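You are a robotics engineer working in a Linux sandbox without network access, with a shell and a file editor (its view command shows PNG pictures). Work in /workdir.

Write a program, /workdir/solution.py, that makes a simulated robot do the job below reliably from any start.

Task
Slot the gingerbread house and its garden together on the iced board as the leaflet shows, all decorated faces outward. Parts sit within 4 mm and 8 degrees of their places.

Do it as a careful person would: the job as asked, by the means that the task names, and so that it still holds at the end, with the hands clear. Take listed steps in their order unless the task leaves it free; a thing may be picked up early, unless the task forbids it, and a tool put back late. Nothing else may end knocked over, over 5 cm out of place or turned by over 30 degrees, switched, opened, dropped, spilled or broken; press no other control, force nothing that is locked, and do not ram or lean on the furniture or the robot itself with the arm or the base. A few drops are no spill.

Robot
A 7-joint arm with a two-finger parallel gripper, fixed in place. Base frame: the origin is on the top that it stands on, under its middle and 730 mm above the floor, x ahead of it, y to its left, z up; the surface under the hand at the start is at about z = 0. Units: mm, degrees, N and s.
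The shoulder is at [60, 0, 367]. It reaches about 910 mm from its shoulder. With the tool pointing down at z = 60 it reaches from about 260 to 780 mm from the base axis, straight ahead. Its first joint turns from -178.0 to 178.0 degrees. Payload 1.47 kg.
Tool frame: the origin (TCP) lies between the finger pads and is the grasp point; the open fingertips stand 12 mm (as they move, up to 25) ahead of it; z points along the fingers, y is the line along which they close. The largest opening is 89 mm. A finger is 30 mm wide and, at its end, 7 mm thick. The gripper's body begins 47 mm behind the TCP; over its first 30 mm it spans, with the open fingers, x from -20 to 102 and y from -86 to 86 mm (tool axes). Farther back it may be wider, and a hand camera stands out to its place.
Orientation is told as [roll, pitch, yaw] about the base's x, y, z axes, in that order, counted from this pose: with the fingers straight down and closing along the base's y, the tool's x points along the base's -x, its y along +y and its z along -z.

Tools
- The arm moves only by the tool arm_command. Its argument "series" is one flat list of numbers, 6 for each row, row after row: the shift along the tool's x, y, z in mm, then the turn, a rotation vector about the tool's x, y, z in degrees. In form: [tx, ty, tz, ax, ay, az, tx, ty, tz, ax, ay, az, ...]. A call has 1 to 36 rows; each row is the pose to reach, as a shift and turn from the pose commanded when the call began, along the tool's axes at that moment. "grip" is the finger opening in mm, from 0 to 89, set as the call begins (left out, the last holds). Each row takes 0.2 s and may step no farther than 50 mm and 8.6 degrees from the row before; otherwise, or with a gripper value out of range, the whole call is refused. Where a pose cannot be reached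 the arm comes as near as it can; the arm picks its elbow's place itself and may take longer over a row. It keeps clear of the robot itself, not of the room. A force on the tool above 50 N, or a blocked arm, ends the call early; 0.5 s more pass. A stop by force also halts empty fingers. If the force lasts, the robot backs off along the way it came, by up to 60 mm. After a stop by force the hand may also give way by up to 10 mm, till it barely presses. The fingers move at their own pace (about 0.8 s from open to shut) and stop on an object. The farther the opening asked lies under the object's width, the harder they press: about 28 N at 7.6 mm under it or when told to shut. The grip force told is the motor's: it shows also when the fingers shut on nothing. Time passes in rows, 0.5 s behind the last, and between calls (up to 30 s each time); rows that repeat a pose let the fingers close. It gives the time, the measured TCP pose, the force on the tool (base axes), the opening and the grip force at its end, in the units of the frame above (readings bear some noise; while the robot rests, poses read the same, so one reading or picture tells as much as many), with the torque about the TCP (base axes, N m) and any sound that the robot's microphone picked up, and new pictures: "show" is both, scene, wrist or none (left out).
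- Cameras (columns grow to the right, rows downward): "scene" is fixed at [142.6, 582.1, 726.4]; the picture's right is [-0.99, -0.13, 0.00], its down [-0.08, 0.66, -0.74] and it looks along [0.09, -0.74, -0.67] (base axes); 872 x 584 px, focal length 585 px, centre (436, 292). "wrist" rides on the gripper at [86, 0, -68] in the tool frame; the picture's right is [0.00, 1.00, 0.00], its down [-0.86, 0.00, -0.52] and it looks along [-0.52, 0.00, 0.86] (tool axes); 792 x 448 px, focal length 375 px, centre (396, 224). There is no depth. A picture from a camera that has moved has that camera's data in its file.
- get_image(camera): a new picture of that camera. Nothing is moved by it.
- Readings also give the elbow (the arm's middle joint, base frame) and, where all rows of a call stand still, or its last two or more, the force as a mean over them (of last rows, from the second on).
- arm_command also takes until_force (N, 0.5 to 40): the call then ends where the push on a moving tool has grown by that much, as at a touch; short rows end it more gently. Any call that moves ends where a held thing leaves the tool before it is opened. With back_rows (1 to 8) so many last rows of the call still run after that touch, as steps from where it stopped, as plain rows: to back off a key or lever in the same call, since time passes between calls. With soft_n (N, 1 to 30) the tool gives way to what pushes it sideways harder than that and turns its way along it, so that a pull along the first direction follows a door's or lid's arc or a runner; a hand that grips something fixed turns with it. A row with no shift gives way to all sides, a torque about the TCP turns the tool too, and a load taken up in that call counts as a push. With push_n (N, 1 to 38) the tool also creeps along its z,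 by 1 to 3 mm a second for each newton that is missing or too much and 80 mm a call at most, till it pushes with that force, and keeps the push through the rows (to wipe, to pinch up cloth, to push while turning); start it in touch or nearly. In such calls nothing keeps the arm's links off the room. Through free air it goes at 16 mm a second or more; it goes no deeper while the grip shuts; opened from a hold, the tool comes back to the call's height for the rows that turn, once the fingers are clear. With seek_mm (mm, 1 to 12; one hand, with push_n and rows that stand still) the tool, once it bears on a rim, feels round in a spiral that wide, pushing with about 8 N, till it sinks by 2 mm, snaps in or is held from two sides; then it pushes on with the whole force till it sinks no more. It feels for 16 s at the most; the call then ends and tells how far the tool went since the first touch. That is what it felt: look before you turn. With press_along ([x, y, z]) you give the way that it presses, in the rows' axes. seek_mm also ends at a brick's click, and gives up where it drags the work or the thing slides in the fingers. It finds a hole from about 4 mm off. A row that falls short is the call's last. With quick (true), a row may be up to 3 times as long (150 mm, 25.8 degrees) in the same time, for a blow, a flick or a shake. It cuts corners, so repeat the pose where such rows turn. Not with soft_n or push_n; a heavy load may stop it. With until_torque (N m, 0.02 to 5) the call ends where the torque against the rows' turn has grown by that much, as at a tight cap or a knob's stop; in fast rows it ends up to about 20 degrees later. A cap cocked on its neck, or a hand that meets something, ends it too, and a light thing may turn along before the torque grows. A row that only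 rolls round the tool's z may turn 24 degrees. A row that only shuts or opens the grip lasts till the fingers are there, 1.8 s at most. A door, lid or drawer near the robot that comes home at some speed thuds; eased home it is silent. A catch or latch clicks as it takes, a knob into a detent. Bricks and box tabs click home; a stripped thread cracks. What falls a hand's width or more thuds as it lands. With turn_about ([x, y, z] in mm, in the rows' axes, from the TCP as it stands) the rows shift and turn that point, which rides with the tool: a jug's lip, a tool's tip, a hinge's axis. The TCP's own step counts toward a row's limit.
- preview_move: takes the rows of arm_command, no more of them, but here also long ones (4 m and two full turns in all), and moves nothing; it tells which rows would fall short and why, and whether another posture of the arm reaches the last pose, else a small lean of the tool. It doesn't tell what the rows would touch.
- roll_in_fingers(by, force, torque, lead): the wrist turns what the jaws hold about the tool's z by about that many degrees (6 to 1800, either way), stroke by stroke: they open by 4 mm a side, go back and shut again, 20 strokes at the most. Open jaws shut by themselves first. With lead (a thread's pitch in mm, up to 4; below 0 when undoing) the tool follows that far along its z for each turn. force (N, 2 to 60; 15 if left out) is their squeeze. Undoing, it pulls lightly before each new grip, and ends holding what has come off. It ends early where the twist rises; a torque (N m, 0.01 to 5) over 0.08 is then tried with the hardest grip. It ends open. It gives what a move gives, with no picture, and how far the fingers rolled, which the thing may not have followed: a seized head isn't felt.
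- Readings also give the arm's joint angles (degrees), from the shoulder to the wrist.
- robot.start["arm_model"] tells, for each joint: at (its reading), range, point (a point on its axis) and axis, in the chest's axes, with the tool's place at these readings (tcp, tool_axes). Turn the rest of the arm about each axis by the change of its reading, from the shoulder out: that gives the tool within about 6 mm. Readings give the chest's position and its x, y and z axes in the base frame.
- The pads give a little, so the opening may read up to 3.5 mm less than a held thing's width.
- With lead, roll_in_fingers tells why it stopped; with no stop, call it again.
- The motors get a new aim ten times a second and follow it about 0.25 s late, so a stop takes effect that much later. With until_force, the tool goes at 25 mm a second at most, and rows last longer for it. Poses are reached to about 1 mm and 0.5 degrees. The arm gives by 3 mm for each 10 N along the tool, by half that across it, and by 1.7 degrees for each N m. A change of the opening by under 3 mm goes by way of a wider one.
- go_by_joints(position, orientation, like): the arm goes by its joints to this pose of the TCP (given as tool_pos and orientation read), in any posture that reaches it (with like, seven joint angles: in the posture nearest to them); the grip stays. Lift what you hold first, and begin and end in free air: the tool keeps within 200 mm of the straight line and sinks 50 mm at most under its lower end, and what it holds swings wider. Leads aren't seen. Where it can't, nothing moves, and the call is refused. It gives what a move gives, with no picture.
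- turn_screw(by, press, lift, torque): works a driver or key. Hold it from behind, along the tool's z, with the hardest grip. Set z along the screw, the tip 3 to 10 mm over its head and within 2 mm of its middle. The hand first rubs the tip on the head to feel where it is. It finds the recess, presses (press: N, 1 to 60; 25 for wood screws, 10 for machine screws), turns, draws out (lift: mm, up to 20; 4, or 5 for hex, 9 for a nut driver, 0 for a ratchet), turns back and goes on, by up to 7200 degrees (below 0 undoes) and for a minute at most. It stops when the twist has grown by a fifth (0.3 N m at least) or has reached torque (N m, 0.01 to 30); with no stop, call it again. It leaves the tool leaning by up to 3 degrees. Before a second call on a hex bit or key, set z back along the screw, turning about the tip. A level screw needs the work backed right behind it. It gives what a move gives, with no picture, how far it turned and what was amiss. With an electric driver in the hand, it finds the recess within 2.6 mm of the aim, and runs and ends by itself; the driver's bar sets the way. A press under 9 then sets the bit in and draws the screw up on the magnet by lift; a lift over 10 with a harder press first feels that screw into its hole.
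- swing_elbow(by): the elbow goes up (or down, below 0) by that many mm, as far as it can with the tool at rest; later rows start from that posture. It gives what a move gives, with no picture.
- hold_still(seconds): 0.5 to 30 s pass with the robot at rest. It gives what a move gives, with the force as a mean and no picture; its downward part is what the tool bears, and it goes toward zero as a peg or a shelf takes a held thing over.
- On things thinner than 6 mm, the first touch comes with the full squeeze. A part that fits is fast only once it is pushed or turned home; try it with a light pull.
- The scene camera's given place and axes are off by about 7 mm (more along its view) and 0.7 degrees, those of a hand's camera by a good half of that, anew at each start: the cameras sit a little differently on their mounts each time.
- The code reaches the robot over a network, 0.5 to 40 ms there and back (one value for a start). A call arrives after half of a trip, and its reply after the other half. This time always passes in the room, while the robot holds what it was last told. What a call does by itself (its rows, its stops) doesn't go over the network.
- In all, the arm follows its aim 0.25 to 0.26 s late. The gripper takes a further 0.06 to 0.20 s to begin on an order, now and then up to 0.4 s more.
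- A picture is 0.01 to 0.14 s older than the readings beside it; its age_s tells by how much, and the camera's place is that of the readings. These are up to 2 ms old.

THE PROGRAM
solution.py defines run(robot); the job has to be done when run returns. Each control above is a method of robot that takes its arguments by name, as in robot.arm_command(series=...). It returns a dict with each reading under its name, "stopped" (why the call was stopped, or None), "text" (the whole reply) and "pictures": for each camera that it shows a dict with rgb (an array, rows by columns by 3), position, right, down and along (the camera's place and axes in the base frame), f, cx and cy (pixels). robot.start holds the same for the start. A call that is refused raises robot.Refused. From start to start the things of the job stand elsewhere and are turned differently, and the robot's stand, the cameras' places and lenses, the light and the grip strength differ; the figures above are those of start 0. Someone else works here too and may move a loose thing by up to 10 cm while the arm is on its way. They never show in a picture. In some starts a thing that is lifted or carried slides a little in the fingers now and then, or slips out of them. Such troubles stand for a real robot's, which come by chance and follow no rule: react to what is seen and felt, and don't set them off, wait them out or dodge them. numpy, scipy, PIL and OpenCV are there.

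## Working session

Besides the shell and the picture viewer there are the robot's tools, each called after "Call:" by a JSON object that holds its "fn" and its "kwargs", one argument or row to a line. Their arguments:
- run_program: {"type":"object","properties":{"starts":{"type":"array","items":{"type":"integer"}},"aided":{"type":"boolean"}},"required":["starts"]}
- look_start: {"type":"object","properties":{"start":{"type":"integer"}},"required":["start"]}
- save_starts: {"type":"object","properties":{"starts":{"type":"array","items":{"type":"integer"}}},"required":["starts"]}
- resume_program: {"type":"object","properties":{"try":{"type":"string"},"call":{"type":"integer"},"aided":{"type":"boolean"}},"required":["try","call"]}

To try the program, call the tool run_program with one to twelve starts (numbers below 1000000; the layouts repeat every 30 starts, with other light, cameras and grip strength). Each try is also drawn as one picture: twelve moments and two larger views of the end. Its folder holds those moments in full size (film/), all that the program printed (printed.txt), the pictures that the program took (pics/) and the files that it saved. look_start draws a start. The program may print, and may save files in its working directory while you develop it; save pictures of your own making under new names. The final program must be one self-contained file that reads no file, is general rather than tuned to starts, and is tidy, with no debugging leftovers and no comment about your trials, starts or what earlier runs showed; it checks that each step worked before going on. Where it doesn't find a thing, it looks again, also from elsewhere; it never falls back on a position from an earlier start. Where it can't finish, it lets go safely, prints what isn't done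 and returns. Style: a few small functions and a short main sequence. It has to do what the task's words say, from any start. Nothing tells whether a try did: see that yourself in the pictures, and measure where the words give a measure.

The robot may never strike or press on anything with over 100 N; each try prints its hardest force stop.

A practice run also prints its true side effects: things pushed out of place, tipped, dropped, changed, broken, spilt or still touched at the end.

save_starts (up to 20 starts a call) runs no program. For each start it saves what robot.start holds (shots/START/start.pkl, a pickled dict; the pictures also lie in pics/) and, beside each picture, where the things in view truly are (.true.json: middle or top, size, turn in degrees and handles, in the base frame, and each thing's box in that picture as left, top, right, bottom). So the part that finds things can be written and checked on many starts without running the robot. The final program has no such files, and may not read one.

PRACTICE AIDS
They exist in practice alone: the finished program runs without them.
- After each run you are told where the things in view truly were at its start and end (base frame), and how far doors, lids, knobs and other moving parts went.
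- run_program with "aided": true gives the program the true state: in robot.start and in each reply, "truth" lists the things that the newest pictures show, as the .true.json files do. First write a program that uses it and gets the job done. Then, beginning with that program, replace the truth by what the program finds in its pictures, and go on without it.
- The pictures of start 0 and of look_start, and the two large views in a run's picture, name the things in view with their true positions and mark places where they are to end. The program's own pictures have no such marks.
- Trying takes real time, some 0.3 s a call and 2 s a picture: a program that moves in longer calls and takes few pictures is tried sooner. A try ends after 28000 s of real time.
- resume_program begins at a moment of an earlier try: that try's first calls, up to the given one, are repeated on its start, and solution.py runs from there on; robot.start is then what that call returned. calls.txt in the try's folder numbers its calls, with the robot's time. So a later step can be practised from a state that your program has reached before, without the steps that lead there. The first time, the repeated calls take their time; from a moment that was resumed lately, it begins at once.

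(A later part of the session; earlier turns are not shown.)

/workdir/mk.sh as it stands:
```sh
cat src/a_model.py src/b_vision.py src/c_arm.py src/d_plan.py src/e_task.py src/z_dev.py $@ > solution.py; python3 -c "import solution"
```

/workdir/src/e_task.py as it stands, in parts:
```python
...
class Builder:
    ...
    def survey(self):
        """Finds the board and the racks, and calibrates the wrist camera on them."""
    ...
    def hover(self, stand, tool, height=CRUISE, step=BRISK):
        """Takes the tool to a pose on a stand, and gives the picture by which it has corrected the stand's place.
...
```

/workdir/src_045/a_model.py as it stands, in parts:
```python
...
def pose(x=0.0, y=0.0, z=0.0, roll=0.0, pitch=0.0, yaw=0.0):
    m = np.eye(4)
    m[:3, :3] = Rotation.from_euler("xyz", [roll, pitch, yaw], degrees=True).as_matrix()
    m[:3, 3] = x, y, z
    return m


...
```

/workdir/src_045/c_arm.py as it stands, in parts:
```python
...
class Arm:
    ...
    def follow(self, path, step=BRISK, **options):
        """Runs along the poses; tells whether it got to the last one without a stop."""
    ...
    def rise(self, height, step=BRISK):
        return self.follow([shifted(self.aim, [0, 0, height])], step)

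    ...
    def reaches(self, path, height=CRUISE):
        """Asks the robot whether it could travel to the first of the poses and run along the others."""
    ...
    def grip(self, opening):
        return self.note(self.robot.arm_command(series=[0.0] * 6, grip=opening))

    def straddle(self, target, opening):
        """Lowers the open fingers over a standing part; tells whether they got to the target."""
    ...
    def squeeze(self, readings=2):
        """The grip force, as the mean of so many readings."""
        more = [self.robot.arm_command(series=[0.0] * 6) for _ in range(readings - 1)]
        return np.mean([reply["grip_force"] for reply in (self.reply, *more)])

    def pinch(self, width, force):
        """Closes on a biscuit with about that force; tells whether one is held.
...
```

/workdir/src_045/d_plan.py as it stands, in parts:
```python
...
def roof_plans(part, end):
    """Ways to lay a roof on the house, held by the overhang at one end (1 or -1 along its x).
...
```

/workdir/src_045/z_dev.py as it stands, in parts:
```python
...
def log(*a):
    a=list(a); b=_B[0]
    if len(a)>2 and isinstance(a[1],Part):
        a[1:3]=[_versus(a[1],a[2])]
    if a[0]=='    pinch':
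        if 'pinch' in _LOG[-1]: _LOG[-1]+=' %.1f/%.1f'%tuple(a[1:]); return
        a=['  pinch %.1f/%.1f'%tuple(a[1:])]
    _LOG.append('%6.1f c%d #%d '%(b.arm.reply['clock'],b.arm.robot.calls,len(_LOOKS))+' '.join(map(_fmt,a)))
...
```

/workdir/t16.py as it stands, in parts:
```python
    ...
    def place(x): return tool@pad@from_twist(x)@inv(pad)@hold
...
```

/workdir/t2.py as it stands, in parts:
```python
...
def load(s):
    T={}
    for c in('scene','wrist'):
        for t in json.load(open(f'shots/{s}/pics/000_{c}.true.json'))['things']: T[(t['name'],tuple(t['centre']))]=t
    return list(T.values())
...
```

```bash
cd /workdir && cat src/b_vision.py; cat src/x_grip.py src/x_pinch.py src/x_droop.py src/x_cap.py
```

```text
# ---------------------------------------------------------------- seeing

def finger(side, opening):
    outline = np.array([(-2, 28), (10, 28), (11, 18), (18, 17), (22, -12), (45, -30), (-2, -30)])
    return Solid(UNKNOWN, (outline + [opening / 2, 0]) * [side, 1], 36, pose(yaw=90))


def drooped(hold, angle):
    """A part's pose in the tool frame after it has turned between the fingertips."""
    return pose(z=23, pitch=-angle) @ pose(z=-23) @ hold


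def sample(image, pixels, outside=np.nan, how=cv2.INTER_LINEAR):
    """The image at a two-dimensional array of pixels."""
    return cv2.remap(image, pixels.astype(np.float32), None, how, borderValue=outside)


class View:
    """A picture, reduced to its warmth: low on icing and racks, higher on wood, highest on biscuit."""
    FINE = 3

    def __init__(self, picture, hidden=()):
        self.rgb = np.asarray(picture["rgb"], np.float32)
        red, green, blue = np.log(self.rgb + 6).transpose(2, 0, 1)
        self.warmth = red - blue + 3 * np.maximum(green - red - 0.15, 0)
        self.brightness = green
        self.camera = np.eye(4)
        self.camera[:3] = np.transpose([picture[k] for k in ("right", "down", "along", "position")])
        self.focal, self.centre = picture["f"], np.array([picture["cx"], picture["cy"]]) - 0.5
        self.hidden = list(hidden)

    def project(self, points, place, mount):
        seen = apply(inv(self.camera @ mount) @ place, points)
        return self.centre + self.focal * seen[..., :2] / np.maximum(seen[..., 2:], 5)

    def render(self, solids, mount):
        """The class that each pixel would show, on a finer grid; solids are (solid, place, floor)."""
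        image = np.full(np.array(self.warmth.shape) * self.FINE, WOOD, np.uint8)
        for solid, place, floor in sorted([*solids, *self.hidden], key=lambda s: s[0].kind):
            faces = np.maximum(apply(place, solid.faces), [-np.inf, -np.inf, floor])
            near, far = np.round(self.project(faces, np.eye(4), mount) * self.FINE * 8).astype(np.int32)
            sides = np.stack([near, far, np.roll(far, 1, 0), np.roll(near, 1, 0)], axis=1)
            for polygon in (near, far, *sides):
                cv2.fillPoly(image, [polygon], solid.kind, shift=3)
        return image

    def classes(self, image, pixels):
        return sample(image, pixels * self.FINE, UNKNOWN, cv2.INTER_NEAREST)

    def match(self, solids, place, image, mount, reach):
        """Finds the silhouette of the solids within so many pixels of where it is expected.

        Gives the points (in the frame of place), the normals and the pixels where they were found,
        and how many were looked for.
        """
        points, tangents, kinds = [], [], []
        for solid, at, floor in solids:
            clear = apply(at, solid.points)[:, 2] > floor + 2
            points.append(apply(inv(place) @ at, solid.points[clear]))
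            tangents.append(solid.tangents[clear] @ (inv(place) @ at)[:3, :3].T)
            kinds.append(np.full(clear.sum(), solid.kind))
        points, tangents, kinds = map(np.concatenate, (points, tangents, kinds))
        pixels = self.project(points, place, mount)
        normals = (self.project(points + tangents, place, mount) - pixels) @ [[0, 1], [-1, 0]]
        normals /= norm(normals, axis=1, keepdims=True) + 1e-9
        steps = np.array([-3, -0.5, 0.5, 3])[:, None]
        a, b, c, d = self.classes(image, pixels[:, None] + normals[:, None] * steps).T.astype(int)
        edge = (a == b) & (c == d) & (b != c) & (np.maximum(b, c) < UNKNOWN) & ((b == kinds) | (c == kinds))
        points, pixels, normals = points[edge], pixels[edge], (normals * np.sign(c - b)[:, None])[edge]
        if not edge.any():
            return points, normals, pixels, 0
        steps = np.arange(-reach - 1.5, reach + 1.6, 0.5)
        profile = sample(self.warmth, pixels[:, None] + normals[:, None] * steps[:, None])
        rise = np.nan_to_num(profile[:, 6:] - profile[:, :-6]) * (1 - 0.4 * (steps[3:-3] / reach) ** 2)
        pixels = pixels + normals * steps[3 + rise.argmax(axis=1), None]
        offset = self.halfway(pixels, normals)
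        found = (rise.max(axis=1) > 0.2) & (abs(offset) < 1.5)
        return points[found], normals[found], (pixels + normals * offset[:, None])[found], len(found)

    def halfway(self, pixels, normals):
        """How far along each normal the colour is halfway between that of the two sides."""
        steps = np.linspace(-3, 3, 13)
        colours = sample(self.rgb, pixels[:, None] + normals[:, None] * steps[:, None], [np.nan] * 3)
        first, last = colours[:, :2].mean(axis=1), colours[:, -2:].mean(axis=1)
        shares = np.einsum("nkc,nc->nk", colours[:, 2:-2] - first[:, None], last - first)
        shares /= ((last - first) ** 2).sum(axis=1, keepdims=True) + 1
        return (0.5 - np.clip(shares, 0, 1)).sum(axis=1) * 0.5


def solids_on(stand, parts):
    """What a stand and its parts add to a picture, as View.render takes it."""
    return ([(solid, stand.place, -np.inf) for solid in stand.slabs]
            + [(p.solid, stand.place @ p.seat, stand.top) for p in parts if p.stand is stand])


def probes(stand, parts):
    """Points on and around a stand, by what they should show and by their height."""
    rim = stand.slabs[-1].points[::12, :2]
    inward = np.sign(rim) * (abs(rim) > abs(rim).max(axis=0) - 8)
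    found = {("raised", stand.top): [rim - 7 * inward, rim * 0.6], ("table", 5): [rim + 16 * inward]}
    for x, y, yaw, length in stand.slots:
        along = np.outer(np.arange(4 - length / 2, length / 2, 6), [1, 0, 0])
        found.setdefault(("slot", stand.top), []).append(apply(pose(x, y, yaw=yaw), along)[:, :2])
    for part in (p for p in parts if p.stand is stand):
        points = apply(part.seat, part.solid.points[::2] * [0.7, 0, 1])
        for level in (40, 70, 100, 130):
            found.setdefault(("biscuit", level), []).append(points[abs(points[:, 2] - level) < 6, :2])
    return {key: np.vstack(points) for key, points in found.items()}


class Eyes:
    """Finds the stands in wrist pictures, and learns how that camera sits on its mount."""
    CELL = 5.0
    GRID = np.mgrid[-150:850:CELL, -900:900:CELL].transpose(1, 2, 0)

    def __init__(self, stands, parts):
        self.stands, self.parts = stands, parts
        self.mount = np.eye(4)
        self.wood = None

    def scenery(self):
        return [s for stand in self.stands if stand.place is not None for s in solids_on(stand, self.parts)]

    def from_above(self, view, image, height):
        """An image that goes with the view, laid out on the grid at that height."""
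        pixels = view.project(np.insert(self.GRID, 2, height, axis=2), np.eye(4), self.mount)
        return np.where(view.classes(view.render([], self.mount), pixels) == UNKNOWN, np.nan, sample(image, pixels))

    def evidence(self, views, kind, height):
        """A map of the table: above 0 where the views show that kind of thing, below where they don't."""
        maps = []
        for view in views:
            grey, biscuit = view.warmth < self.wood - 0.27, view.warmth > self.wood + 0.3
            dark = cv2.morphologyEx(view.brightness, cv2.MORPH_BLACKHAT, np.ones((25, 25))) > 0.3
            image = {"raised": 2.0 * (grey | biscuit) - 1, "table": 1 - 2.0 * grey - biscuit,
                     "slot": 2.0 * dark - 1, "biscuit": 2.0 * biscuit - 1}[kind]
            maps.append(self.from_above(view, image.astype(np.float32), height))
        return np.nansum(maps, axis=0) / np.maximum(np.isfinite(maps).sum(axis=0), 1)

    def candidates(self, views, stand):
        """The three places that suit the stand best, with their scores; near its last place, if it has one."""
        points = probes(stand, self.parts)
        maps = {key: np.pad(self.evidence(views, *key), 50).astype(np.float32) for key in points}
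        rows, columns = self.GRID.shape[:2]
        yaws, allowed = np.arange(0, 360, 4), True
        if stand.place is not None:
            yaws = heading(stand.place[:, 0]) + np.arange(-60, 61, 4)
            allowed = norm(self.GRID - stand.place[:2, 3], axis=2) < 170
        ranked = []
        for yaw in yaws:
            score = np.where(allowed, np.zeros((rows, columns)), -np.inf)
            for key, group in points.items():
                cells = np.round(group @ pose(yaw=yaw)[:2, :2].T / self.CELL).astype(int) + 50
                count = sum(len(others) for (kind, _), others in points.items() if kind == key[0])
                score += sum(maps[key][i:i + rows, j:j + columns] for i, j in cells) / count
            ranked.append((score.max(), pose(*self.GRID.reshape(-1, 2)[score.argmax()], yaw=yaw)))
        best = []
        for score, place in sorted(ranked, key=lambda entry: -entry[0]):
            if all(apart(other, place) > 20 for _, other in best):
                best.append((score, place))
        return best[:3]

    def search(self, views, stand):
        """Puts the stand where the views show it best."""
        if self.wood is None:
            self.wood = np.nanmedian([self.from_above(v, v.warmth, 0)[50:130] for v in views])
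        results = []
        for score, stand.place in self.candidates(views, stand):
            self.fit(views, [stand], (12, 6))
            results.append((score + 3 * self.agreement(views, stand, within=3), stand.place))
        stand.place = max(results, key=lambda entry: entry[0])[1]

    def fit(self, views, stands, reaches, calibrate=False):
        """Lays the stands' silhouettes onto the views, searching ever closer around them."""
        def unpack(x):
            places = [s.place @ pose(*step[:2], yaw=step[2]) for s, step in zip(stands, x.reshape(-1, 3))]
            return places, self.mount @ from_twist(x[-6:]) if calibrate else self.mount

        def misses(x):
            places, mount = unpack(x)
            return np.concatenate([((view.project(points, places[i], mount) - found) * normals).sum(axis=1)
                                   for view, i, (points, normals, found, _) in matches]
                                  + [0.1 * x, to_twist(mount) * np.repeat([0.1, 1.0], 3)])

        for reach in reaches:
            images = [view.render(self.scenery(), self.mount) for view in views]
            matches = [(view, i, view.match(solids_on(stand, self.parts), stand.place, image, self.mount, reach))
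                       for view, image in zip(views, images) for i, stand in enumerate(stands)]
            result = least_squares(misses, np.zeros(3 * len(stands) + 6 * calibrate), loss="cauchy",
                                   f_scale=reach / 5, max_nfev=15)
            places, self.mount = unpack(result.x)
            for stand, place in zip(stands, places):
                stand.place = place

    def agreement(self, views, stand, solids=None, within=1.5):
        """The share of a stand's silhouette, or of that of some solids on it, that the views show."""
        hits = sought = 0
        for view in views:
            points, normals, found, count = view.match(solids or solids_on(stand, self.parts), stand.place,
                                                       view.render(self.scenery(), self.mount), self.mount, 4)
            hits += (norm(view.project(points, stand.place, self.mount) - found, axis=1) < within).sum()
            sought += count
        return hits / max(sought, 20)

    def covers(self, view, stand):
        """Whether enough of the stand's place is in the view to judge by."""
        return (view.render(solids_on(stand, []), self.mount) == GREY).mean() > 0.04

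    def correct(self, view, stand, share):
        """Corrects the stand's place, provided that the view then shows that share of its silhouette."""
        before = stand.place
        self.fit([view], [stand], (6, 3, 2.5))
        log("  sight", stand.name, self.agreement([view], stand), to_twist(inv(before) @ stand.place)[[0, 1, 5]])
        if self.agreement([view], stand) > share:
            return True
        stand.place = before
        return False

    def shows(self, view, part):
        """Whether the view shows a part where it is thought to stand."""
        stand = part.stand
        return self.agreement([view], stand, [(part.solid, stand.place @ part.seat, stand.top)], 2.5) > 0.3

    def roof_hold(self, view, tool, holds):
        """Picks a held roof's pose in the tool frame by where its top edge ends in the view.

        From one of the poses to the next, that end moves outward by about 0.1 mm.
        """
        corner = [(76 * np.sign(inv(holds[0])[0, 3]), y, 100) for y in (-2, -1, 0, 1, 2)]
        pixels = view.project([apply(hold, corner) for hold in holds], tool, self.mount)
        colours = np.log(sample(view.rgb, pixels, [np.nan] * 3) + 20).mean(axis=1)
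        steps = np.nan_to_num(norm(colours[10:] - colours[:-10], axis=1))
        if steps.max() < 0.2:
            return holds[len(holds) // 2]
        first = np.argmax(steps >= 0.2)
        return holds[first + steps[first:first + 15].argmax() + 5]

def _run(robot):
    b=Builder(robot); arm=b.arm; D=[]; shut=arm.grip(0)['grip_force']; log('shut',shut); arm.grip(89)
    b.survey(); rng=np.random.default_rng(int(abs(robot.start['joint angles'][0])*100))
    def G(x,z,phi): return pose(x,0,z,pitch=phi)@pose(z=FINGERTIP)@FINGERS_DOWN
    try:
      for idx,g in ((5,G(68,45,27)),(6,G(65,50,27))):
        part=b.parts[idx]; stand=part.stand
        arm.grip(OPEN)
        arm.travel(shifted(stand.place@part.seat@g,[0,0,100]),CRUISE); b.sight(stand)
        t=stand.place@part.seat@g; arm.move(shifted(t,[0,0,70]))
        if arm.move(t,8,until_force=4):
            arm.settle(t)
            for k in range(100):
                off=(0,0)
                if k%5==0:
                    off=(rng.uniform(-.7,.7),rng.uniform(-.4,.4)); arm.move(t@pose(y=off[0],yaw=off[1]),grip=15.); r0=arm.reply; pre=15
                else: pre=rng.uniform(11,15); r0=arm.grip(pre)
                ask=rng.uniform(3.6,4.7); r1=arm.grip(ask); crash='crash' in r1['text']
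                D.append(dict(name=part.name,k=k,off=off,pre=pre,ask=ask,w0=r0['grip_width'],w=r1['grip_width'],f=r1['grip_force'],crash=crash,shut=shut))
                if crash: break
        arm.grip(OPEN); arm.move(shifted(arm.at,[0,0,100]),20)
    finally: pickle.dump(D,open('grip.pkl','wb')); log('n',len(D),'shut',shut)

def _run(robot):
    b=Builder(robot); arm=b.arm; D=[]; shut=arm.grip(0)['grip_force']; log('shut',shut); arm.grip(89)
    b.survey(); rng=np.random.default_rng(int(abs(robot.start['joint angles'][0])*100))
    try:
      for idx in (0,1,2,3,8,10):
        part=b.parts[idx]; stand=part.stand
        b.stage(stand)
        plan=b.choose(part,stand.place@part.seat,stand,upright_plans(part,[part.seat],12))
        if not plan: continue
        try: b.approach(stand,part.seat,plan)
        except Trouble: continue
        t=stand.place@part.seat@plan.grasp; arm.follow([shifted(t,[0,0,70])])
        if arm.follow([t],5,until_force=3.5):
            for k in range(48):
                if k%8==7: arm.grip(15); arm.follow([t])
                pre=rng.uniform(12,14); r0=arm.grip(pre)
                ask=(7.45,7.35,7.25,7.15)[k%4]; r1=arm.grip(ask); crash='crash' in r1['text']
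                D.append(dict(name=part.name,k=k,pre=pre,ask=ask,w0=r0['grip_width'],w=r1['grip_width'],f=r1['grip_force'],crash=crash,shut=shut,dt=r1['clock']-r0['clock'],err=to_twist(inv(t)@arm.at),F=r1['contact_force']))
                if crash: break
        arm.grip(15); arm.rise(100,20)
        if len(D)>=240: break
    finally: pickle.dump(D,open('grip.pkl','wb')); log('n',len(D),'shut',shut,'full',[(d['ask'],d['f'],d['crash']) for d in D if d['f']>7 or d['crash']])

def _run(robot):
    b=Builder(robot); arm=b.arm; b.survey()
    # descents
    for part in (b.parts[1],b.parts[3]):
        b.stage(part); plan=b.plan_for(part,part.stand.place@part.seat)
        if not plan: continue
        t=part.stand.place@part.seat@plan.grasp
        arm.travel(shifted(t,[0,0,100])); b.sight(part.stand); t=part.stand.place@part.seat@plan.grasp
        for i in range(5):
            arm.follow([shifted(t,[0,0,70])]); f0=arm.reply['contact_force']; c=arm.reply['clock']
            ok=arm.follow([t],5,until_force=3.5)
            log('descent',ok,arm.reply['clock']-c,to_twist(inv(t)@arm.at),f0,arm.reply['contact_force'],arm.reply['stopped'])
        arm.rise(100)
    part=b.parts[5]; b.stage(part); source=part.stand.place@part.seat
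    for p in b.parts[:5]: p.stand,p.old=None,p.stand
    plan=next(roof_plans(part,1 if part.seat[0,0]>0 else -1))
    for p in b.parts[:5]: p.stand=p.old
    b.pick(part,plan)
    def see(tag):
        b.look(); log('  S',part,arm.at@b.hold,tag,arm.reply['joint angles'],arm.reply['grip_force'])
    tools=[b.board.place@plan.seat@p@inv(b.hold) for p in plan.way_in]
    first,*forms=stops(arm.aim,tools[0],plan.height)
    arm.follow([from_polar(*first)],plan.step); see('first')
    for f in forms:
        arm.swing_to(f); see(_fmt(np.round(f)))
    arm.follow([tools[0]],plan.step); see('hover')
    for i in range(3):
        robot.hold_still(seconds=3); see('wait')
    for k in (1,2,3):
        arm.follow([shifted(tools[k],[0,0,40])],5); see('k%d'%k)
        for i in range(2):
            robot.hold_still(seconds=3); see('wait')
        for i in range(2):
            arm.follow([shifted(tools[k],[0,0,30]),shifted(tools[k],[0,0,40])],3); see('moved')

def _run(robot):
    b=Builder(robot); arm=b.arm; shut=arm.grip(0)['grip_force']; log('shut',shut); arm.grip(89)
    b.survey(); rng=np.random.default_rng(1)
    def state(c):
        r=arm.note(robot.arm_command(series=[0.]*6,show='scene'))
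        T=[t for t in r['truth'] if 'roof' in t['name']]
        if not T: return 'unseen'
        t=min(T,key=lambda t:norm(np.array(t['centre'])-c))
        return t
    def pinch(lo,hi=99,ask=7.2):
        for k in range(25):
            f=arm.grip(ask)['grip_force']
            if lo<=f<=hi: break
            arm.grip(rng.uniform(11,14))
        return f,k
    def weight():
        return arm.note(robot.hold_still(seconds=6))['contact_force'][2]
    part=b.parts[6]; stand=part.stand
    def G(x,z,phi): return pose(x,0,z,pitch=phi)@pose(z=FINGERTIP)@FINGERS_DOWN
    def side(g):
        return max((g,g@pose(yaw=180)),key=lambda g:min(ease(stand.place@part.seat@g),15)+(g[0,0]<0))
    arm.travel(shifted(stand.place@part.seat@side(G(0,80,0)),[0,0,100]),CRUISE); b.sight(stand)
    P=stand.place@part.seat; c=apply(P,[0,0,50])
    levels=[(.11*shut,.16*shut,7.2),(.195*shut,99,7.2)]+[(7,10,4.3),(14,99,5.)]*(shut<16.5)
    for x,z,phi in ((30,80,0),(45,80,0),(60,80,0),(60,70,0),(68,45,27),(64.5,45,27),(62,60,45)):
        g=side(G(x,z,phi)); t=P@g
        arm.move(shifted(t,[0,0,70]),20)
        if not arm.move(t,8,until_force=4): log('blocked',x,z,phi); arm.move(shifted(arm.at,[0,0,70])); continue
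        arm.settle(t)
        for lo,hi,ask in levels:
            f,k=pinch(lo,hi,ask)
            arm.move(shifted(t,[0,0,10]),4); a=state(c); robot.hold_still(seconds=4); e=state(c)
            log('cap',x,z,phi,'f',f,'tries',k,'now',arm.reply['grip_force'],[s if s=='unseen' else (s['tilt'],*s['foot_top_z']) for s in (a,e)])
            arm.move(t,4,until_force=3); arm.grip(OPEN); arm.move(t)
        arm.move(shifted(t,[0,0,70]),20)
    # free air
    g=side(G(64.5,45,27)); t=P@g
    arm.move(shifted(t,[0,0,70]),20); arm.move(t,8,until_force=4); arm.settle(t)
    w0=weight(); f,k=pinch(.195*shut); g=inv(P)@arm.at; log('air',f,k)
    def rel():
        s=state(apply(arm.at@inv(g),[0,0,50]))
        if s=='unseen': return log('  unseen')
        p=apply(g@inv(arm.at),s['centre']); log('  rel',p,'turn',heading([64.5-p[0],55-p[2]])-heading([64.5,5]),'f',arm.reply['grip_force'])
    up=shifted(P,[0,0,125]); tilt=up@pose(z=50,roll=-45)@pose(z=-50)
    arm.follow(line(arm.at,shifted(P,[0,0,15])@g,8)+line(shifted(P,[0,0,15])@g,up@g,35)+line(up@g,tilt@g)); rel()
    for i in range(3): robot.hold_still(seconds=3); rel()
    w1=weight(); rel(); log('weight',w0,w1)
    arm.move(up@g); rel()
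    for i in range(2): robot.hold_still(seconds=3); rel()
```

```bash
cd /workdir && cat f.sh; sed -n '/right roof plan/,$p' runs/045_start234/log.txt | sh f.sh 260 | head -50; echo; sed -n '/right roof plan/,$p' runs/045_start218/log.txt | sh f.sh 300 | head -60
```

```text
sed -E 's/([0-9]\.[0-9])[0-9]/\1/g; s/ +/ /g; s/-0\.0\b/0/g; s/\.0\b//g' | awk '/PREVIEW/{n++; if(n>1)next} !/PREVIEW/{n=0} /feel/{k++; f=f" "$(NF-1); if(k==1)h=$1" "$2" "$3; l=$0; next} k{sub(/.*feel/,"",l); print h" feel x"k":"f" last"l; k=0; f=""} {print} END{if(k)print h" feel x"k":"f}' | cut -c1-${1:-190}
 509 c388 #34 right roof plan 0 lean [33 0]
 513.1 c391 #35 high large rack True 0.9
 515.1 c393 #36 sight large rack 0.9 [-0.1 0 0]
 515.1 c393 #36 there -
 520.4 c396 #36 pinch 9.4/0.1 9.4/0 9.2/0 8.4/0 8.2/0 8/0.6 8.1/0.1 8/1.9 8.2/0.1 8/0 8.6/0 8.3/2.6 7.9/1.6 7.9/0.5 7.8/0.1 8/1.5 7.9/0.1 8/0 7.8/3.4 7.9/0 8/0 8/0.3 8.1/0.1 8/3.6 7.9/0.5 7.8/2.2 7.8/3 7.9/0.1 7.9/1.5 8.1/0.2 8/0 7.8/1.6 7.8/0.4 8/3.2 7.6/2.3 
 698.9 c574 #36 grasp [0.3 0.6 -1.2 0.1 -0.1 0] 3.4
 700.4 c575 #37 shift -
 719 c580 #38 leg [73 330 671 -29 0 203] -8 3.2
 721.2 c582 #39 leg [59 330 671 -29 0 253] -9.6 3.5
 723.5 c584 #40 leg [45 330 671 -29 0 304] -10.4 3.7
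 726.3 c586 #41 leg [45 633 569 -29 -60 304] -11 3.2
 732.6 c588 #42 high board True 0.5
 732.6 c589 #42 SHORT arm_command [45.8 75.6 -29.9 -4.2 1.3 168.6 -133.1] n: row 6 (row 6: joint 4 at its end (1 is at the shoulder); short by 13 mm and 0 degrees) joints allow a turn about the tool's z of: [20, 0] chest posit
 734.4 c590 #42 HEARD heard: crash stopped in row 5: the held thing left the tool;
 734.4 c590 #42 SHORT arm_command [56.7 58.5 -38.5 25.8 -1.8 158.8 -140.6] as far as the arm can: row 5 (row 5: the arm is stretched; short by 12 mm and 0 degrees) joints allow a turn about the tool's z of: [310, -10] chest po
 736.8 c591 #42 SHORT arm_command [56.7 58.5 -38.5 25.5 -2 159.1 -140.8] as far as the arm can: row 1 (row 1: the arm is stretched; short by 9 mm and 0 degrees) joints allow a turn about the tool's z of: [310, -10] chest pos
 740.1 c593 #43 leg [45 634 569 -29 -60 304] -24.5 0
 742.9 c595 #44 leg [45 330 671 -29 0 304] 0 0.2
 745.2 c597 #45 leg [59 330 671 -29 0 253] 0 0
 747.3 c599 #46 leg [73 330 671 -29 0 203] -14.4 0.1
 754.3 c601 #47 high large rack False 0
 758.2 c603 #48 held - 0

 471.3 c352 #34 right roof plan 0 lean [33 0]
 474.9 c355 #35 high large rack True 0.9
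 476.8 c357 #36 sight large rack 0.9 [-0.1 -0.1 0]
 476.8 c357 #36 there -
 482.8 c361 #36 pinch 9.8/0 9.4/0 8.3/0 7.9/1.3 8/0.9 8.3/0.6 8.1/0.1 8/0.2 8/1.7 8/0 7.9/0.1 8/3.3 8.1/2 8/0.3 8.3/1.9 7.7/1.7 7.8/0.2 8.2/0.1 8.1/1.8 7.9/0.3 7.9/0.7 7.9/0 8/2.1 8/2.2 8/0.3 8.1/0.9 8/0.2 8.2/1.7 8/1.7 7.8/1.8 8/0.3 7.8/0 7.9/3.2 8/0.1 8/0.2 7.8/3 8/0.1 7.9/0.1 8.1/2.9 7.8/2.2 7.9/
 659 c539 #36 grasp [0 0.1 1.3 0 0 -0.2] 3.4
 660.5 c540 #37 shift -
 672.3 c543 #37 SHORT arm_command [77.8 56.8 -28.7 20 12.1 132.2 -25.6] s far as the arm can: row 10 (row 10: the arm is stretched; short by 7 mm and 0 degrees) joints allow a turn about the tool's z of: [210, -150] chest po
 678.6 c545 #38 leg [72 330 671 -29 0 196] -10.4 2.9
 680.7 c547 #39 leg [63 330 671 -29 0 232] -10.8 3.1
 682.8 c549 #40 leg [55 330 671 -29 0 269] -11.4 2.9
 684.9 c551 #41 leg [46 330 671 -29 0 305] -11.9 3
 687.5 c553 #42 leg [46 618 569 -29 -60 305] -13 3.5
 693 c555 #43 high board True 0.6
 698.5 c557 #44 sight board 0.8 [-0.6 0.1 0]
 698.5 c557 #44 held - 2.4
 698.5 c558 #44 droop - -13.9
 706.9 c564 #44 hook True 2.9 2.5
711.2 c566 #44 feel x5: 6 12 9 7 29 last [1.4 1.6] 29 31
 740.2 c583 #45 placed - True
 748 c590 #45 left roof plan 0 lean [33 0]
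 751.6 c593 #46 high large rack True 0.9
 753.5 c595 #47 sight large rack 0.9 [0.1 -0.5 -0.1]
 753.5 c595 #47 there -
 758.6 c598 #47 pinch 9.9/0 8.7/0.1 8.8/0 8.2/0.6 7.9/0 7.7/1.9 8.2/0.1 7.9/1.6 8.1/0.3 8.1/0.2 8/2.9 7.8/0.4 7.9/0.1 7.9/2.3 8/1.2 8.2/0 8.1/0 7.8/2.5 8/1.7 8.1/0.2 7.9/0.1 7.9/3.3 7.8/0.2 8.1/2.4 8/2 7.9/0.7 8.2/3.5 7.9/0.3 8.5/2 8/0.5 8/1.1 7.9/0.8 8.3/0 8.1/0.9 7.9/2.3 8/1.9 7.8/0.2 7.9/0.1 8.1/
 925.9 c763 #47 grasp [-1 -0.3 -0.6 0 0.1 -0.1] 3.6
 927.4 c764 #48 shift -
 939.5 c767 #48 SHORT arm_command [81.3 54.5 -27.7 21.2 12.2 133.8 -21.9] s far as the arm can: row 11 (row 11: the arm is stretched; short by 12 mm and 0 degrees) joints allow a turn about the tool's z of: [200, -160] chest p
 945.6 c769 #49 leg [75 330 671 -29 0 192] -13.3 3.2
 948.5 c771 #50 leg [79 330 671 -29 0 156] -13 2.9
 950.5 c773 #51 leg [83 330 671 -29 0 120] -14.7 3.2
 952.5 c775 #52 leg [87 330 671 -29 0 84] -15.2 3.4
 955.5 c777 #53 leg [87 224 569 -29 -60 84] -17.1 3.7
 961.1 c779 #54 high board True 0.9
 967.7 c781 #55 sight board 0.8 [1.1 -0.5 0]
 967.7 c781 #55 held - 3.7
 967.7 c782 #55 droop - -16.7
 976 c788 #55 hook True 12.1 12.4
980.3 c790 #55 feel x25: 5 5 4 3 3 4 3 4 4 1 1 2 2 2 2 2 2 1 2 3 2 1 1 3 2 last [-0.8 1.5] 2 32
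1062.5 c867 #56 sight board 0.8 [0.7 0.2 -0.1]
1062.5 c867 #56 held - 12.2
1062.5 c868 #56 droop - -23.3
1071 c874 #56 hook True 12 13.1
1075.3 c876 #56 feel x25: 5 5 4 5 4 2 1 1 1 1 0 1 1 1 0 1 0 1 2 1 3 0 1 1 1 last [-2.9 0.6] 1 32
1151.4 c953 #57 sight board 0.8 [0.3 -0.2 0.4]
1151.4 c953 #57 held - 12.5
1151.4 c954 #57 droop - -23
1159.7 c960 #57 hook True 12.2 12.4
1163.1 c962 #57 feel x25: 1 1 2 1 1 2 1 2 1 2 2 2 1 2 2 1 2 1 2 3 1 2 0 3 2 last [-1.4 1] 2 32
1239.9 c1039 #58 sight board 0.8 [-0.6 0 0]
1239.9 c1039 #58 held - 12.2
1239.9 c1040 #58 droop - -23.2
1248.4 c1046 #58 hook True 11.9 12.4
1251.9 c1048 #58 feel x25: 2 3 2 2 2 3 1 2 2 2 2 2 3 3 2 3 1 3 2 2 2 2 2 2 3 last [-2 -1.7] 3 32
1330 c1125 #59 sight board 0.8 [0 0.3 0]
1330 c1125 #59 held - 12.5
1330 c1126 #59 droop - -23.5
1338.4 c1132 #59 hook True 11.9 12.3
1341.7 c1134 #59 feel x25: 1 1 1 1 1 2 1 2 1 2 2 2 1 2 1 2 2 3 1 2 2 2 3 2 1 last [2.4 0.9] 1 32
1417.2 c1211 #60 sight board 0.8 [-0.2 -0.3 -0.1]
```

```bash
cd /workdir && ls runs/*/grip.pkl; cat > t60.py <<'E'
import pickle,glob,numpy as np
for f in sorted(glob.glob('runs/*/grip.pkl')):
    D=pickle.load(open(f,'rb'))
    if not D: continue
    print(f,len(D),'shut',D[0].get('shut'),list(D[0].keys()))
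    asks=np.array([d['ask'] for d in D]); F=np.array([d['f'] for d in D]); pre=np.array([d.get('pre',0) for d in D]); cr=np.array([d['crash'] for d in D])
    sh=D[0].get('shut') or F.max()
    for lo,hi in ((0,3.5),(3.5,4.2),(4.2,4.8),(4.8,5.5),(5.5,6.2),(6.2,6.8),(6.8,7.1),(7.1,7.3),(7.3,9)):
        m=(asks>=lo)&(asks<hi)
        if m.any(): print('   ask',lo,hi,'n',m.sum(),'pre %.1f-%.1f'%(pre[m].min(),pre[m].max()),'full %.2f'%(F[m]>0.85*sh).mean(),'F',np.percentile(F[m],[0,25,50,75,100]).round(1),'crash',[(round(p,1),round(a,1),x) for p,a,x in zip(pre[m&cr],asks[m&cr],F[m&cr])])
E
python3 t60.py | cut -c1-200
```

```text
runs/012_start107/grip.pkl
runs/012_start137/grip.pkl
runs/012_start167/grip.pkl
runs/012_start17/grip.pkl
runs/012_start77/grip.pkl
runs/018_start107/grip.pkl
runs/018_start137/grip.pkl
runs/018_start14/grip.pkl
runs/018_start17/grip.pkl
runs/020_start0/grip.pkl
runs/020_start17/grip.pkl
runs/020_start19/grip.pkl
runs/020_start20/grip.pkl
runs/020_start4/grip.pkl
runs/020_start6/grip.pkl
runs/033_start0/grip.pkl
runs/033_start1/grip.pkl
runs/033_start14/grip.pkl
runs/033_start17/grip.pkl
runs/033_start2/grip.pkl
runs/033_start20/grip.pkl
runs/033_start3/grip.pkl
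runs/033_start4/grip.pkl
runs/033_start44/grip.pkl
runs/033_start55/grip.pkl
runs/033_start6/grip.pkl
runs/033_start7/grip.pklTraceback (most recent call last):
  File "/workdir/t60.py", line 5, in <module>
    print(f,len(D),'shut',D[0].get('shut'),list(D[0].keys()))
                          ^^^^^^^^
AttributeError: 'tuple' object has no attribute 'get'
```

```bash
cd /workdir && sed -i 's/    if not D: continue/    if not D or not isinstance(D[0],dict): print(f,len(D),D[:2]); continue/' t60.py && python3 t60.py | grep -v '033_' | cut -c1-170 | head -70
```

```text
runs/012_start107/grip.pkl 215 [('shut', 0, 0, 0, 0.0, 22.5, 0, False), ('air', 14.0, 5.5, 14.1, 6.0, 0.1, 0.8999999999999995, False, [-0.1, 0.2, 0.4])]
runs/012_start137/grip.pkl 215 [('shut', 0, 0, 0, 0.0, 22.4, 0, False), ('air', 14.0, 5.5, 13.9, 6.0, 0.1, 1.1000000000000005, False, [-0.5, -0.3, -0.2])]
runs/012_start167/grip.pkl 215 [('shut', 0, 0, 0, 0.0, 22.8, 0, False), ('air', 14.0, 5.5, 14.1, 6.1, 0.2, 0.9000000000000004, False, [0.0, -0.1, -0.3])]
runs/012_start17/grip.pkl 215 [('shut', 0, 0, 0, 0.1, 18.5, 0, False), ('air', 14.0, 5.5, 13.8, 6.1, 0.0, 1.0999999999999996, False, [0.3, 0.1, 0.4])]
runs/012_start77/grip.pkl 215 [('shut', 0, 0, 0, 0.1, 22.9, 0, False), ('air', 14.0, 5.5, 14.0, 5.9, 0.0, 0.9000000000000004, False, [0.6, -0.1, -0.3])]
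runs/018_start107/grip.pkl 340 shut 21.5 ['name', 'pre', 'ask', 'w0', 'f0', 'w', 'f', 'dt', 't0', 'crash', 'shut']
   ask 3.5 4.2 n 28 pre 8.8-28.9 full 0.57 F [ 0.  16.1 21.2 21.9 23. ] crash []
   ask 4.2 4.8 n 86 pre 8.6-29.5 full 0.45 F [ 0.  12.6 16.5 22.2 22.7] crash [(np.float64(8.7), np.float64(4.8), np.float64(21.6)), (np.float64(25.4), np.float64(4.6), n
   ask 4.8 5.5 n 97 pre 8.6-28.9 full 0.48 F [ 0.  10.  14.4 22.  22.7] crash [(np.float64(21.0), np.float64(5.0), np.float64(9.6))]
   ask 5.5 6.2 n 91 pre 8.7-28.1 full 0.49 F [ 0.1  6.9 16.5 21.2 22.7] crash [(np.float64(10.1), np.float64(6.1), np.float64(0.1))]
   ask 6.2 6.8 n 38 pre 9.8-28.0 full 0.29 F [ 3.5  4.   5.6 20.1 21.1] crash []
runs/018_start137/grip.pkl 340 shut 22.5 ['name', 'pre', 'ask', 'w0', 'f0', 'w', 'f', 'dt', 't0', 'crash', 'shut']
   ask 3.5 4.2 n 30 pre 8.7-26.3 full 0.13 F [ 0.   2.6 11.1 12.3 22.7] crash []
   ask 4.2 4.8 n 88 pre 8.6-29.3 full 0.25 F [ 0.   8.7 10.6 13.9 22.5] crash [(np.float64(9.1), np.float64(4.8), np.float64(10.0)), (np.float64(21.2), np.float64(4.7), n
   ask 4.8 5.5 n 85 pre 8.7-29.7 full 0.15 F [ 0.   5.8  7.6  8.6 22.7] crash [(np.float64(12.5), np.float64(5.1), np.float64(6.9)), (np.float64(8.9), np.float64(5.1), np
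   ask 5.5 6.2 n 93 pre 8.8-29.6 full 0.12 F [ 3.4  5.5  6.1  6.8 21.7] crash []
   ask 6.2 6.8 n 44 pre 10.2-29.8 full 0.34 F [ 2.9  4.2  6.2 20.6 21.4] crash []
runs/018_start14/grip.pkl 340 shut 15.9 ['name', 'pre', 'ask', 'w0', 'f0', 'w', 'f', 'dt', 't0', 'crash', 'shut']
   ask 3.5 4.2 n 32 pre 8.5-29.9 full 0.00 F [0.  0.2 8.1 8.7 9.3] crash []
   ask 4.2 4.8 n 80 pre 8.7-29.9 full 0.10 F [ 0.   7.9  8.3  8.6 16.9] crash []
   ask 4.8 5.5 n 121 pre 8.6-28.7 full 0.27 F [ 0.   4.9  6.2 15.8 17.1] crash []
   ask 5.5 6.2 n 74 pre 8.8-28.8 full 0.00 F [3.4 4.2 4.5 4.9 6.6] crash []
   ask 6.2 6.8 n 33 pre 10.5-29.7 full 0.12 F [ 3.6  4.   4.4  4.8 16.2] crash []
runs/018_start17/grip.pkl 340 shut 18.5 ['name', 'pre', 'ask', 'w0', 'f0', 'w', 'f', 'dt', 't0', 'crash', 'shut']
   ask 3.5 4.2 n 30 pre 8.7-27.8 full 0.00 F [0.  0.  0.  0.1 0.2] crash []
   ask 4.2 4.8 n 92 pre 8.6-29.6 full 0.00 F [0.  0.  0.  0.1 1.9] crash []
   ask 4.8 5.5 n 94 pre 8.6-29.7 full 0.00 F [0.  0.  0.1 0.1 0.2] crash []
   ask 5.5 6.2 n 87 pre 8.9-29.5 full 0.00 F [0.  0.  0.1 0.1 0.2] crash []
   ask 6.2 6.8 n 37 pre 9.6-29.5 full 0.03 F [ 0.   0.   0.1  0.1 17.5] crash [(np.float64(10.0), np.float64(6.3), np.float64(17.5))]
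runs/020_start0/grip.pkl 200 shut 22.4 ['name', 'k', 'off', 'pre', 'ask', 'w0', 'w', 'f', 'crash', 'shut']
   ask 3.5 4.2 n 111 pre 11.0-15.0 full 0.37 F [ 0.   0.1 12.4 21.5 22.5] crash []
   ask 4.2 4.8 n 89 pre 11.0-15.0 full 0.42 F [ 0.   0.1  0.2 21.9 22.6] crash []
runs/020_start17/grip.pkl 114 shut 18.5 ['name', 'k', 'off', 'pre', 'ask', 'w0', 'w', 'f', 'crash', 'shut']
   ask 3.5 4.2 n 62 pre 11.0-15.0 full 0.18 F [ 9.   9.6 10.  10.6 19. ] crash []
   ask 4.2 4.8 n 52 pre 11.1-15.0 full 0.50 F [ 7.7  9.8 13.4 17.9 18.4] crash [(np.float64(14.0), np.float64(4.6), np.float64(16.6))]
runs/020_start19/grip.pkl 101 shut 22.7 ['name', 'k', 'off', 'pre', 'ask', 'w0', 'w', 'f', 'crash', 'shut']
   ask 3.5 4.2 n 49 pre 11.0-15.0 full 0.49 F [10.9 12.4 13.9 21.9 22.5] crash []
   ask 4.2 4.8 n 52 pre 11.2-15.0 full 0.79 F [10.6 21.2 21.8 22.  22.5] crash [(np.float64(15.0), np.float64(4.3), np.float64(20.2))]
runs/020_start20/grip.pkl 2 shut 21.8 ['name', 'k', 'off', 'pre', 'ask', 'w0', 'w', 'f', 'crash', 'shut']
   ask 3.5 4.2 n 1 pre 15.0-15.0 full 1.00 F [25.7 25.7 25.7 25.7 25.7] crash [(np.int64(15), np.float64(3.6), np.float64(25.7))]
   ask 4.2 4.8 n 1 pre 15.0-15.0 full 1.00 F [21.7 21.7 21.7 21.7 21.7] crash [(np.int64(15), np.float64(4.4), np.float64(21.7))]
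runs/020_start4/grip.pkl 4 shut 22.5 ['name', 'k', 'off', 'pre', 'ask', 'w0', 'w', 'f', 'crash', 'shut']
   ask 3.5 4.2 n 1 pre 14.7-14.7 full 0.00 F [12.1 12.1 12.1 12.1 12.1] crash []
   ask 4.2 4.8 n 3 pre 11.8-15.0 full 0.00 F [ 0.   4.8  9.7 10.8 11.8] crash [(np.float64(11.8), np.float64(4.4), np.float64(0.0))]
runs/020_start6/grip.pkl 1 shut 15.9 ['name', 'k', 'off', 'pre', 'ask', 'w0', 'w', 'f', 'crash', 'shut']
   ask 4.2 4.8 n 1 pre 15.0-15.0 full 0.00 F [0. 0. 0. 0. 0.] crash [(np.int64(15), np.float64(4.4), np.float64(0.0))]
   ask 7.1 7.3 n 128 pre 12.0-14.0 full 0.02 F [ 0.   0.2  2.   3.2 19.5] crash [(np.float64(13.2), np.float64(7.2), np.float64(19.4))]
   ask 7.3 9 n 128 pre 12.0-14.0 full 0.00 F [0.  0.1 0.2 0.9 4.3] crash []
   ask 7.1 7.3 n 120 pre 12.0-14.0 full 0.03 F [ 0.   0.3  1.7  3.1 16.9] crash []
   ask 7.3 9 n 120 pre 12.0-14.0 full 0.00 F [0.  0.1 0.4 1.7 3.6] crash []
   ask 7.1 7.3 n 120 pre 12.0-14.0 full 0.00 F [0.  0.3 1.2 2.9 4.2] crash []
   ask 7.3 9 n 120 pre 12.0-14.0 full 0.00 F [0.  0.1 0.1 0.9 3.7] crash []
   ask 7.1 7.3 n 120 pre 12.0-14.0 full 0.03 F [ 0.   0.3  1.4  2.5 17.8] crash []
   ask 7.3 9 n 120 pre 12.0-14.0 full 0.00 F [0.  0.1 0.4 1.8 3.6] crash []
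   ask 7.1 7.3 n 120 pre 12.0-14.0 full 0.00 F [0.  0.3 1.7 3.  4.7] crash []
   ask 7.3 9 n 120 pre 12.1-14.0 full 0.00 F [0.  0.1 0.2 1.5 4.2] crash []
   ask 7.1 7.3 n 132 pre 12.0-14.0 full 0.01 F [ 0.   0.3  2.4  3.9 21.1] crash [(np.float64(13.6), np.float64(7.2), np.float64(21.1))]
   ask 7.3 9 n 132 pre 12.0-14.0 full 0.00 F [0.  0.1 0.2 0.8 4.3] crash []
   ask 7.1 7.3 n 136 pre 12.0-14.0 full 0.02 F [ 0.   0.3  2.   3.7 21.2] crash [(np.float64(13.8), np.float64(7.2), np.float64(7.3))]
   ask 7.3 9 n 136 pre 12.0-14.0 full 0.00 F [0.  0.1 0.1 0.8 4.4] crash []
   ask 7.1 7.3 n 120 pre 12.0-14.0 full 0.00 F [0.  0.4 2.2 3.6 5.5] crash []
   ask 7.3 9 n 120 pre 12.0-14.0 full 0.00 F [0.  0.1 0.2 1.  4. ] crash []
   ask 7.1 7.3 n 120 pre 12.0-14.0 full 0.01 F [ 0.   0.2  2.   3.5 19.8] crash []
   ask 7.3 9 n 120 pre 12.0-13.9 full 0.00 F [0.  0.1 0.2 0.8 4.4] crash []
   ask 7.1 7.3 n 120 pre 12.0-14.0 full 0.00 F [0.  0.1 1.8 3.8 5.5] crash []
   ask 7.3 9 n 120 pre 12.0-14.0 full 0.00 F [0.  0.1 0.3 1.1 4.6] crash []
   ask 7.1 7.3 n 120 pre 12.0-14.0 full 0.00 F [0.  0.4 1.9 3.2 5. ] crash []
   ask 7.3 9 n 120 pre 12.1-14.0 full 0.00 F [0.  0.1 0.2 0.9 4.1] crash []
   ask 7.1 7.3 n 120 pre 12.0-14.0 full 0.01 F [ 0.   0.4  1.6  2.8 15.5] crash []
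   ask 7.3 9 n 120 pre 12.0-14.0 full 0.00 F [0.  0.1 0.2 0.8 3.6] crash []
```

```bash
cd /workdir && python3 t60.py | grep '033_' | cut -c1-45 | tr '\n' ';'; grep -c 'hook False' runs/04[05]*/log.txt | grep -v ':0'; cat > src/x_firm.py <<'E'

def _run(robot):
    b=Builder(robot); arm=b.arm; D=[]; arm.grip(0); shut=arm.squeeze(3); arm.grip(89)
    b.survey(); rng=np.random.default_rng(int(abs(robot.start['joint angles'][0])*100))
    try:
      for idx in (5,6):
        part=b.parts[idx]; stand=part.stand
        b.stage(stand)
        for end in (1,-1):
            plan=next(roof_plans(part,end))
            if arm.reaches([stand.place@part.seat@p@plan.grasp for p in (pose(z=100),pose())]): break
        else: continue
        arm.grip(15)
        try: b.hover(stand,part.seat@pose(z=100)@plan.grasp)
        except Trouble: continue
        t=stand.place@part.seat@plan.grasp
        if arm.straddle(t,15):
            for k in range(40):
                try:
                    if k%4==3: arm.grip(15); arm.follow([t@pose(y=rng.uniform(-.5,.5))])
                    stage=1
                    arm.pinch(8,1.0); f0=arm.reply['grip_force']; stage=2
                    r=arm.grip(4.1); f1=arm.squeeze(2); stage=3
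                    D.append(dict(name=part.name,k=k,f0=f0,ask=4.1,w=r['grip_width'],f=r['grip_force'],f1=f1,crash=False,shut=shut,F=r['contact_force']))
                    arm.grip(13)
                except Failure:
                    D.append(dict(name=part.name,k=k,f0=0,ask=4.1,w=0,f=arm.reply['grip_force'],f1=0,crash=True,stage=stage,shut=shut)); break
        with suppress(Failure): arm.grip(15)
        with suppress(Failure): arm.rise(100,20)
    finally:
        pickle.dump(D,open('grip.pkl','wb')); F=np.array([d['f'] for d in D] or [0])
        log('n',len(D),'shut',shut,'F',np.percentile(F,[0,50,100]),'full',(F>.8*shut).mean(),'crash',[(d['k'],d['f'],d['stage']) for d in D if d['crash']])
E
sh mk.sh src/x_firm.py
```

```text
runs/033_start0/grip.pkl 256 shut 22.4 ['name;runs/033_start1/grip.pkl 240 shut 14.5 ['name;runs/033_start14/grip.pkl 240 shut 15.9 ['nam;runs/033_start17/grip.pkl 240 shut 18.5 ['nam;runs/033_start2/grip.pkl 240 shut 19.1 ['name;runs/033_start20/grip.pkl 264 shut 21.8 ['nam;runs/033_start3/grip.pkl 272 shut 20.1 ['name;runs/033_start4/grip.pkl 240 shut 22.5 ['name;runs/033_start44/grip.pkl 240 shut 20.6 ['nam;runs/033_start55/grip.pkl 240 shut 23.0 ['nam;runs/033_start6/grip.pkl 240 shut 15.9 ['name;runs/033_start7/grip.pkl 240 shut 15.3 ['name;
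```

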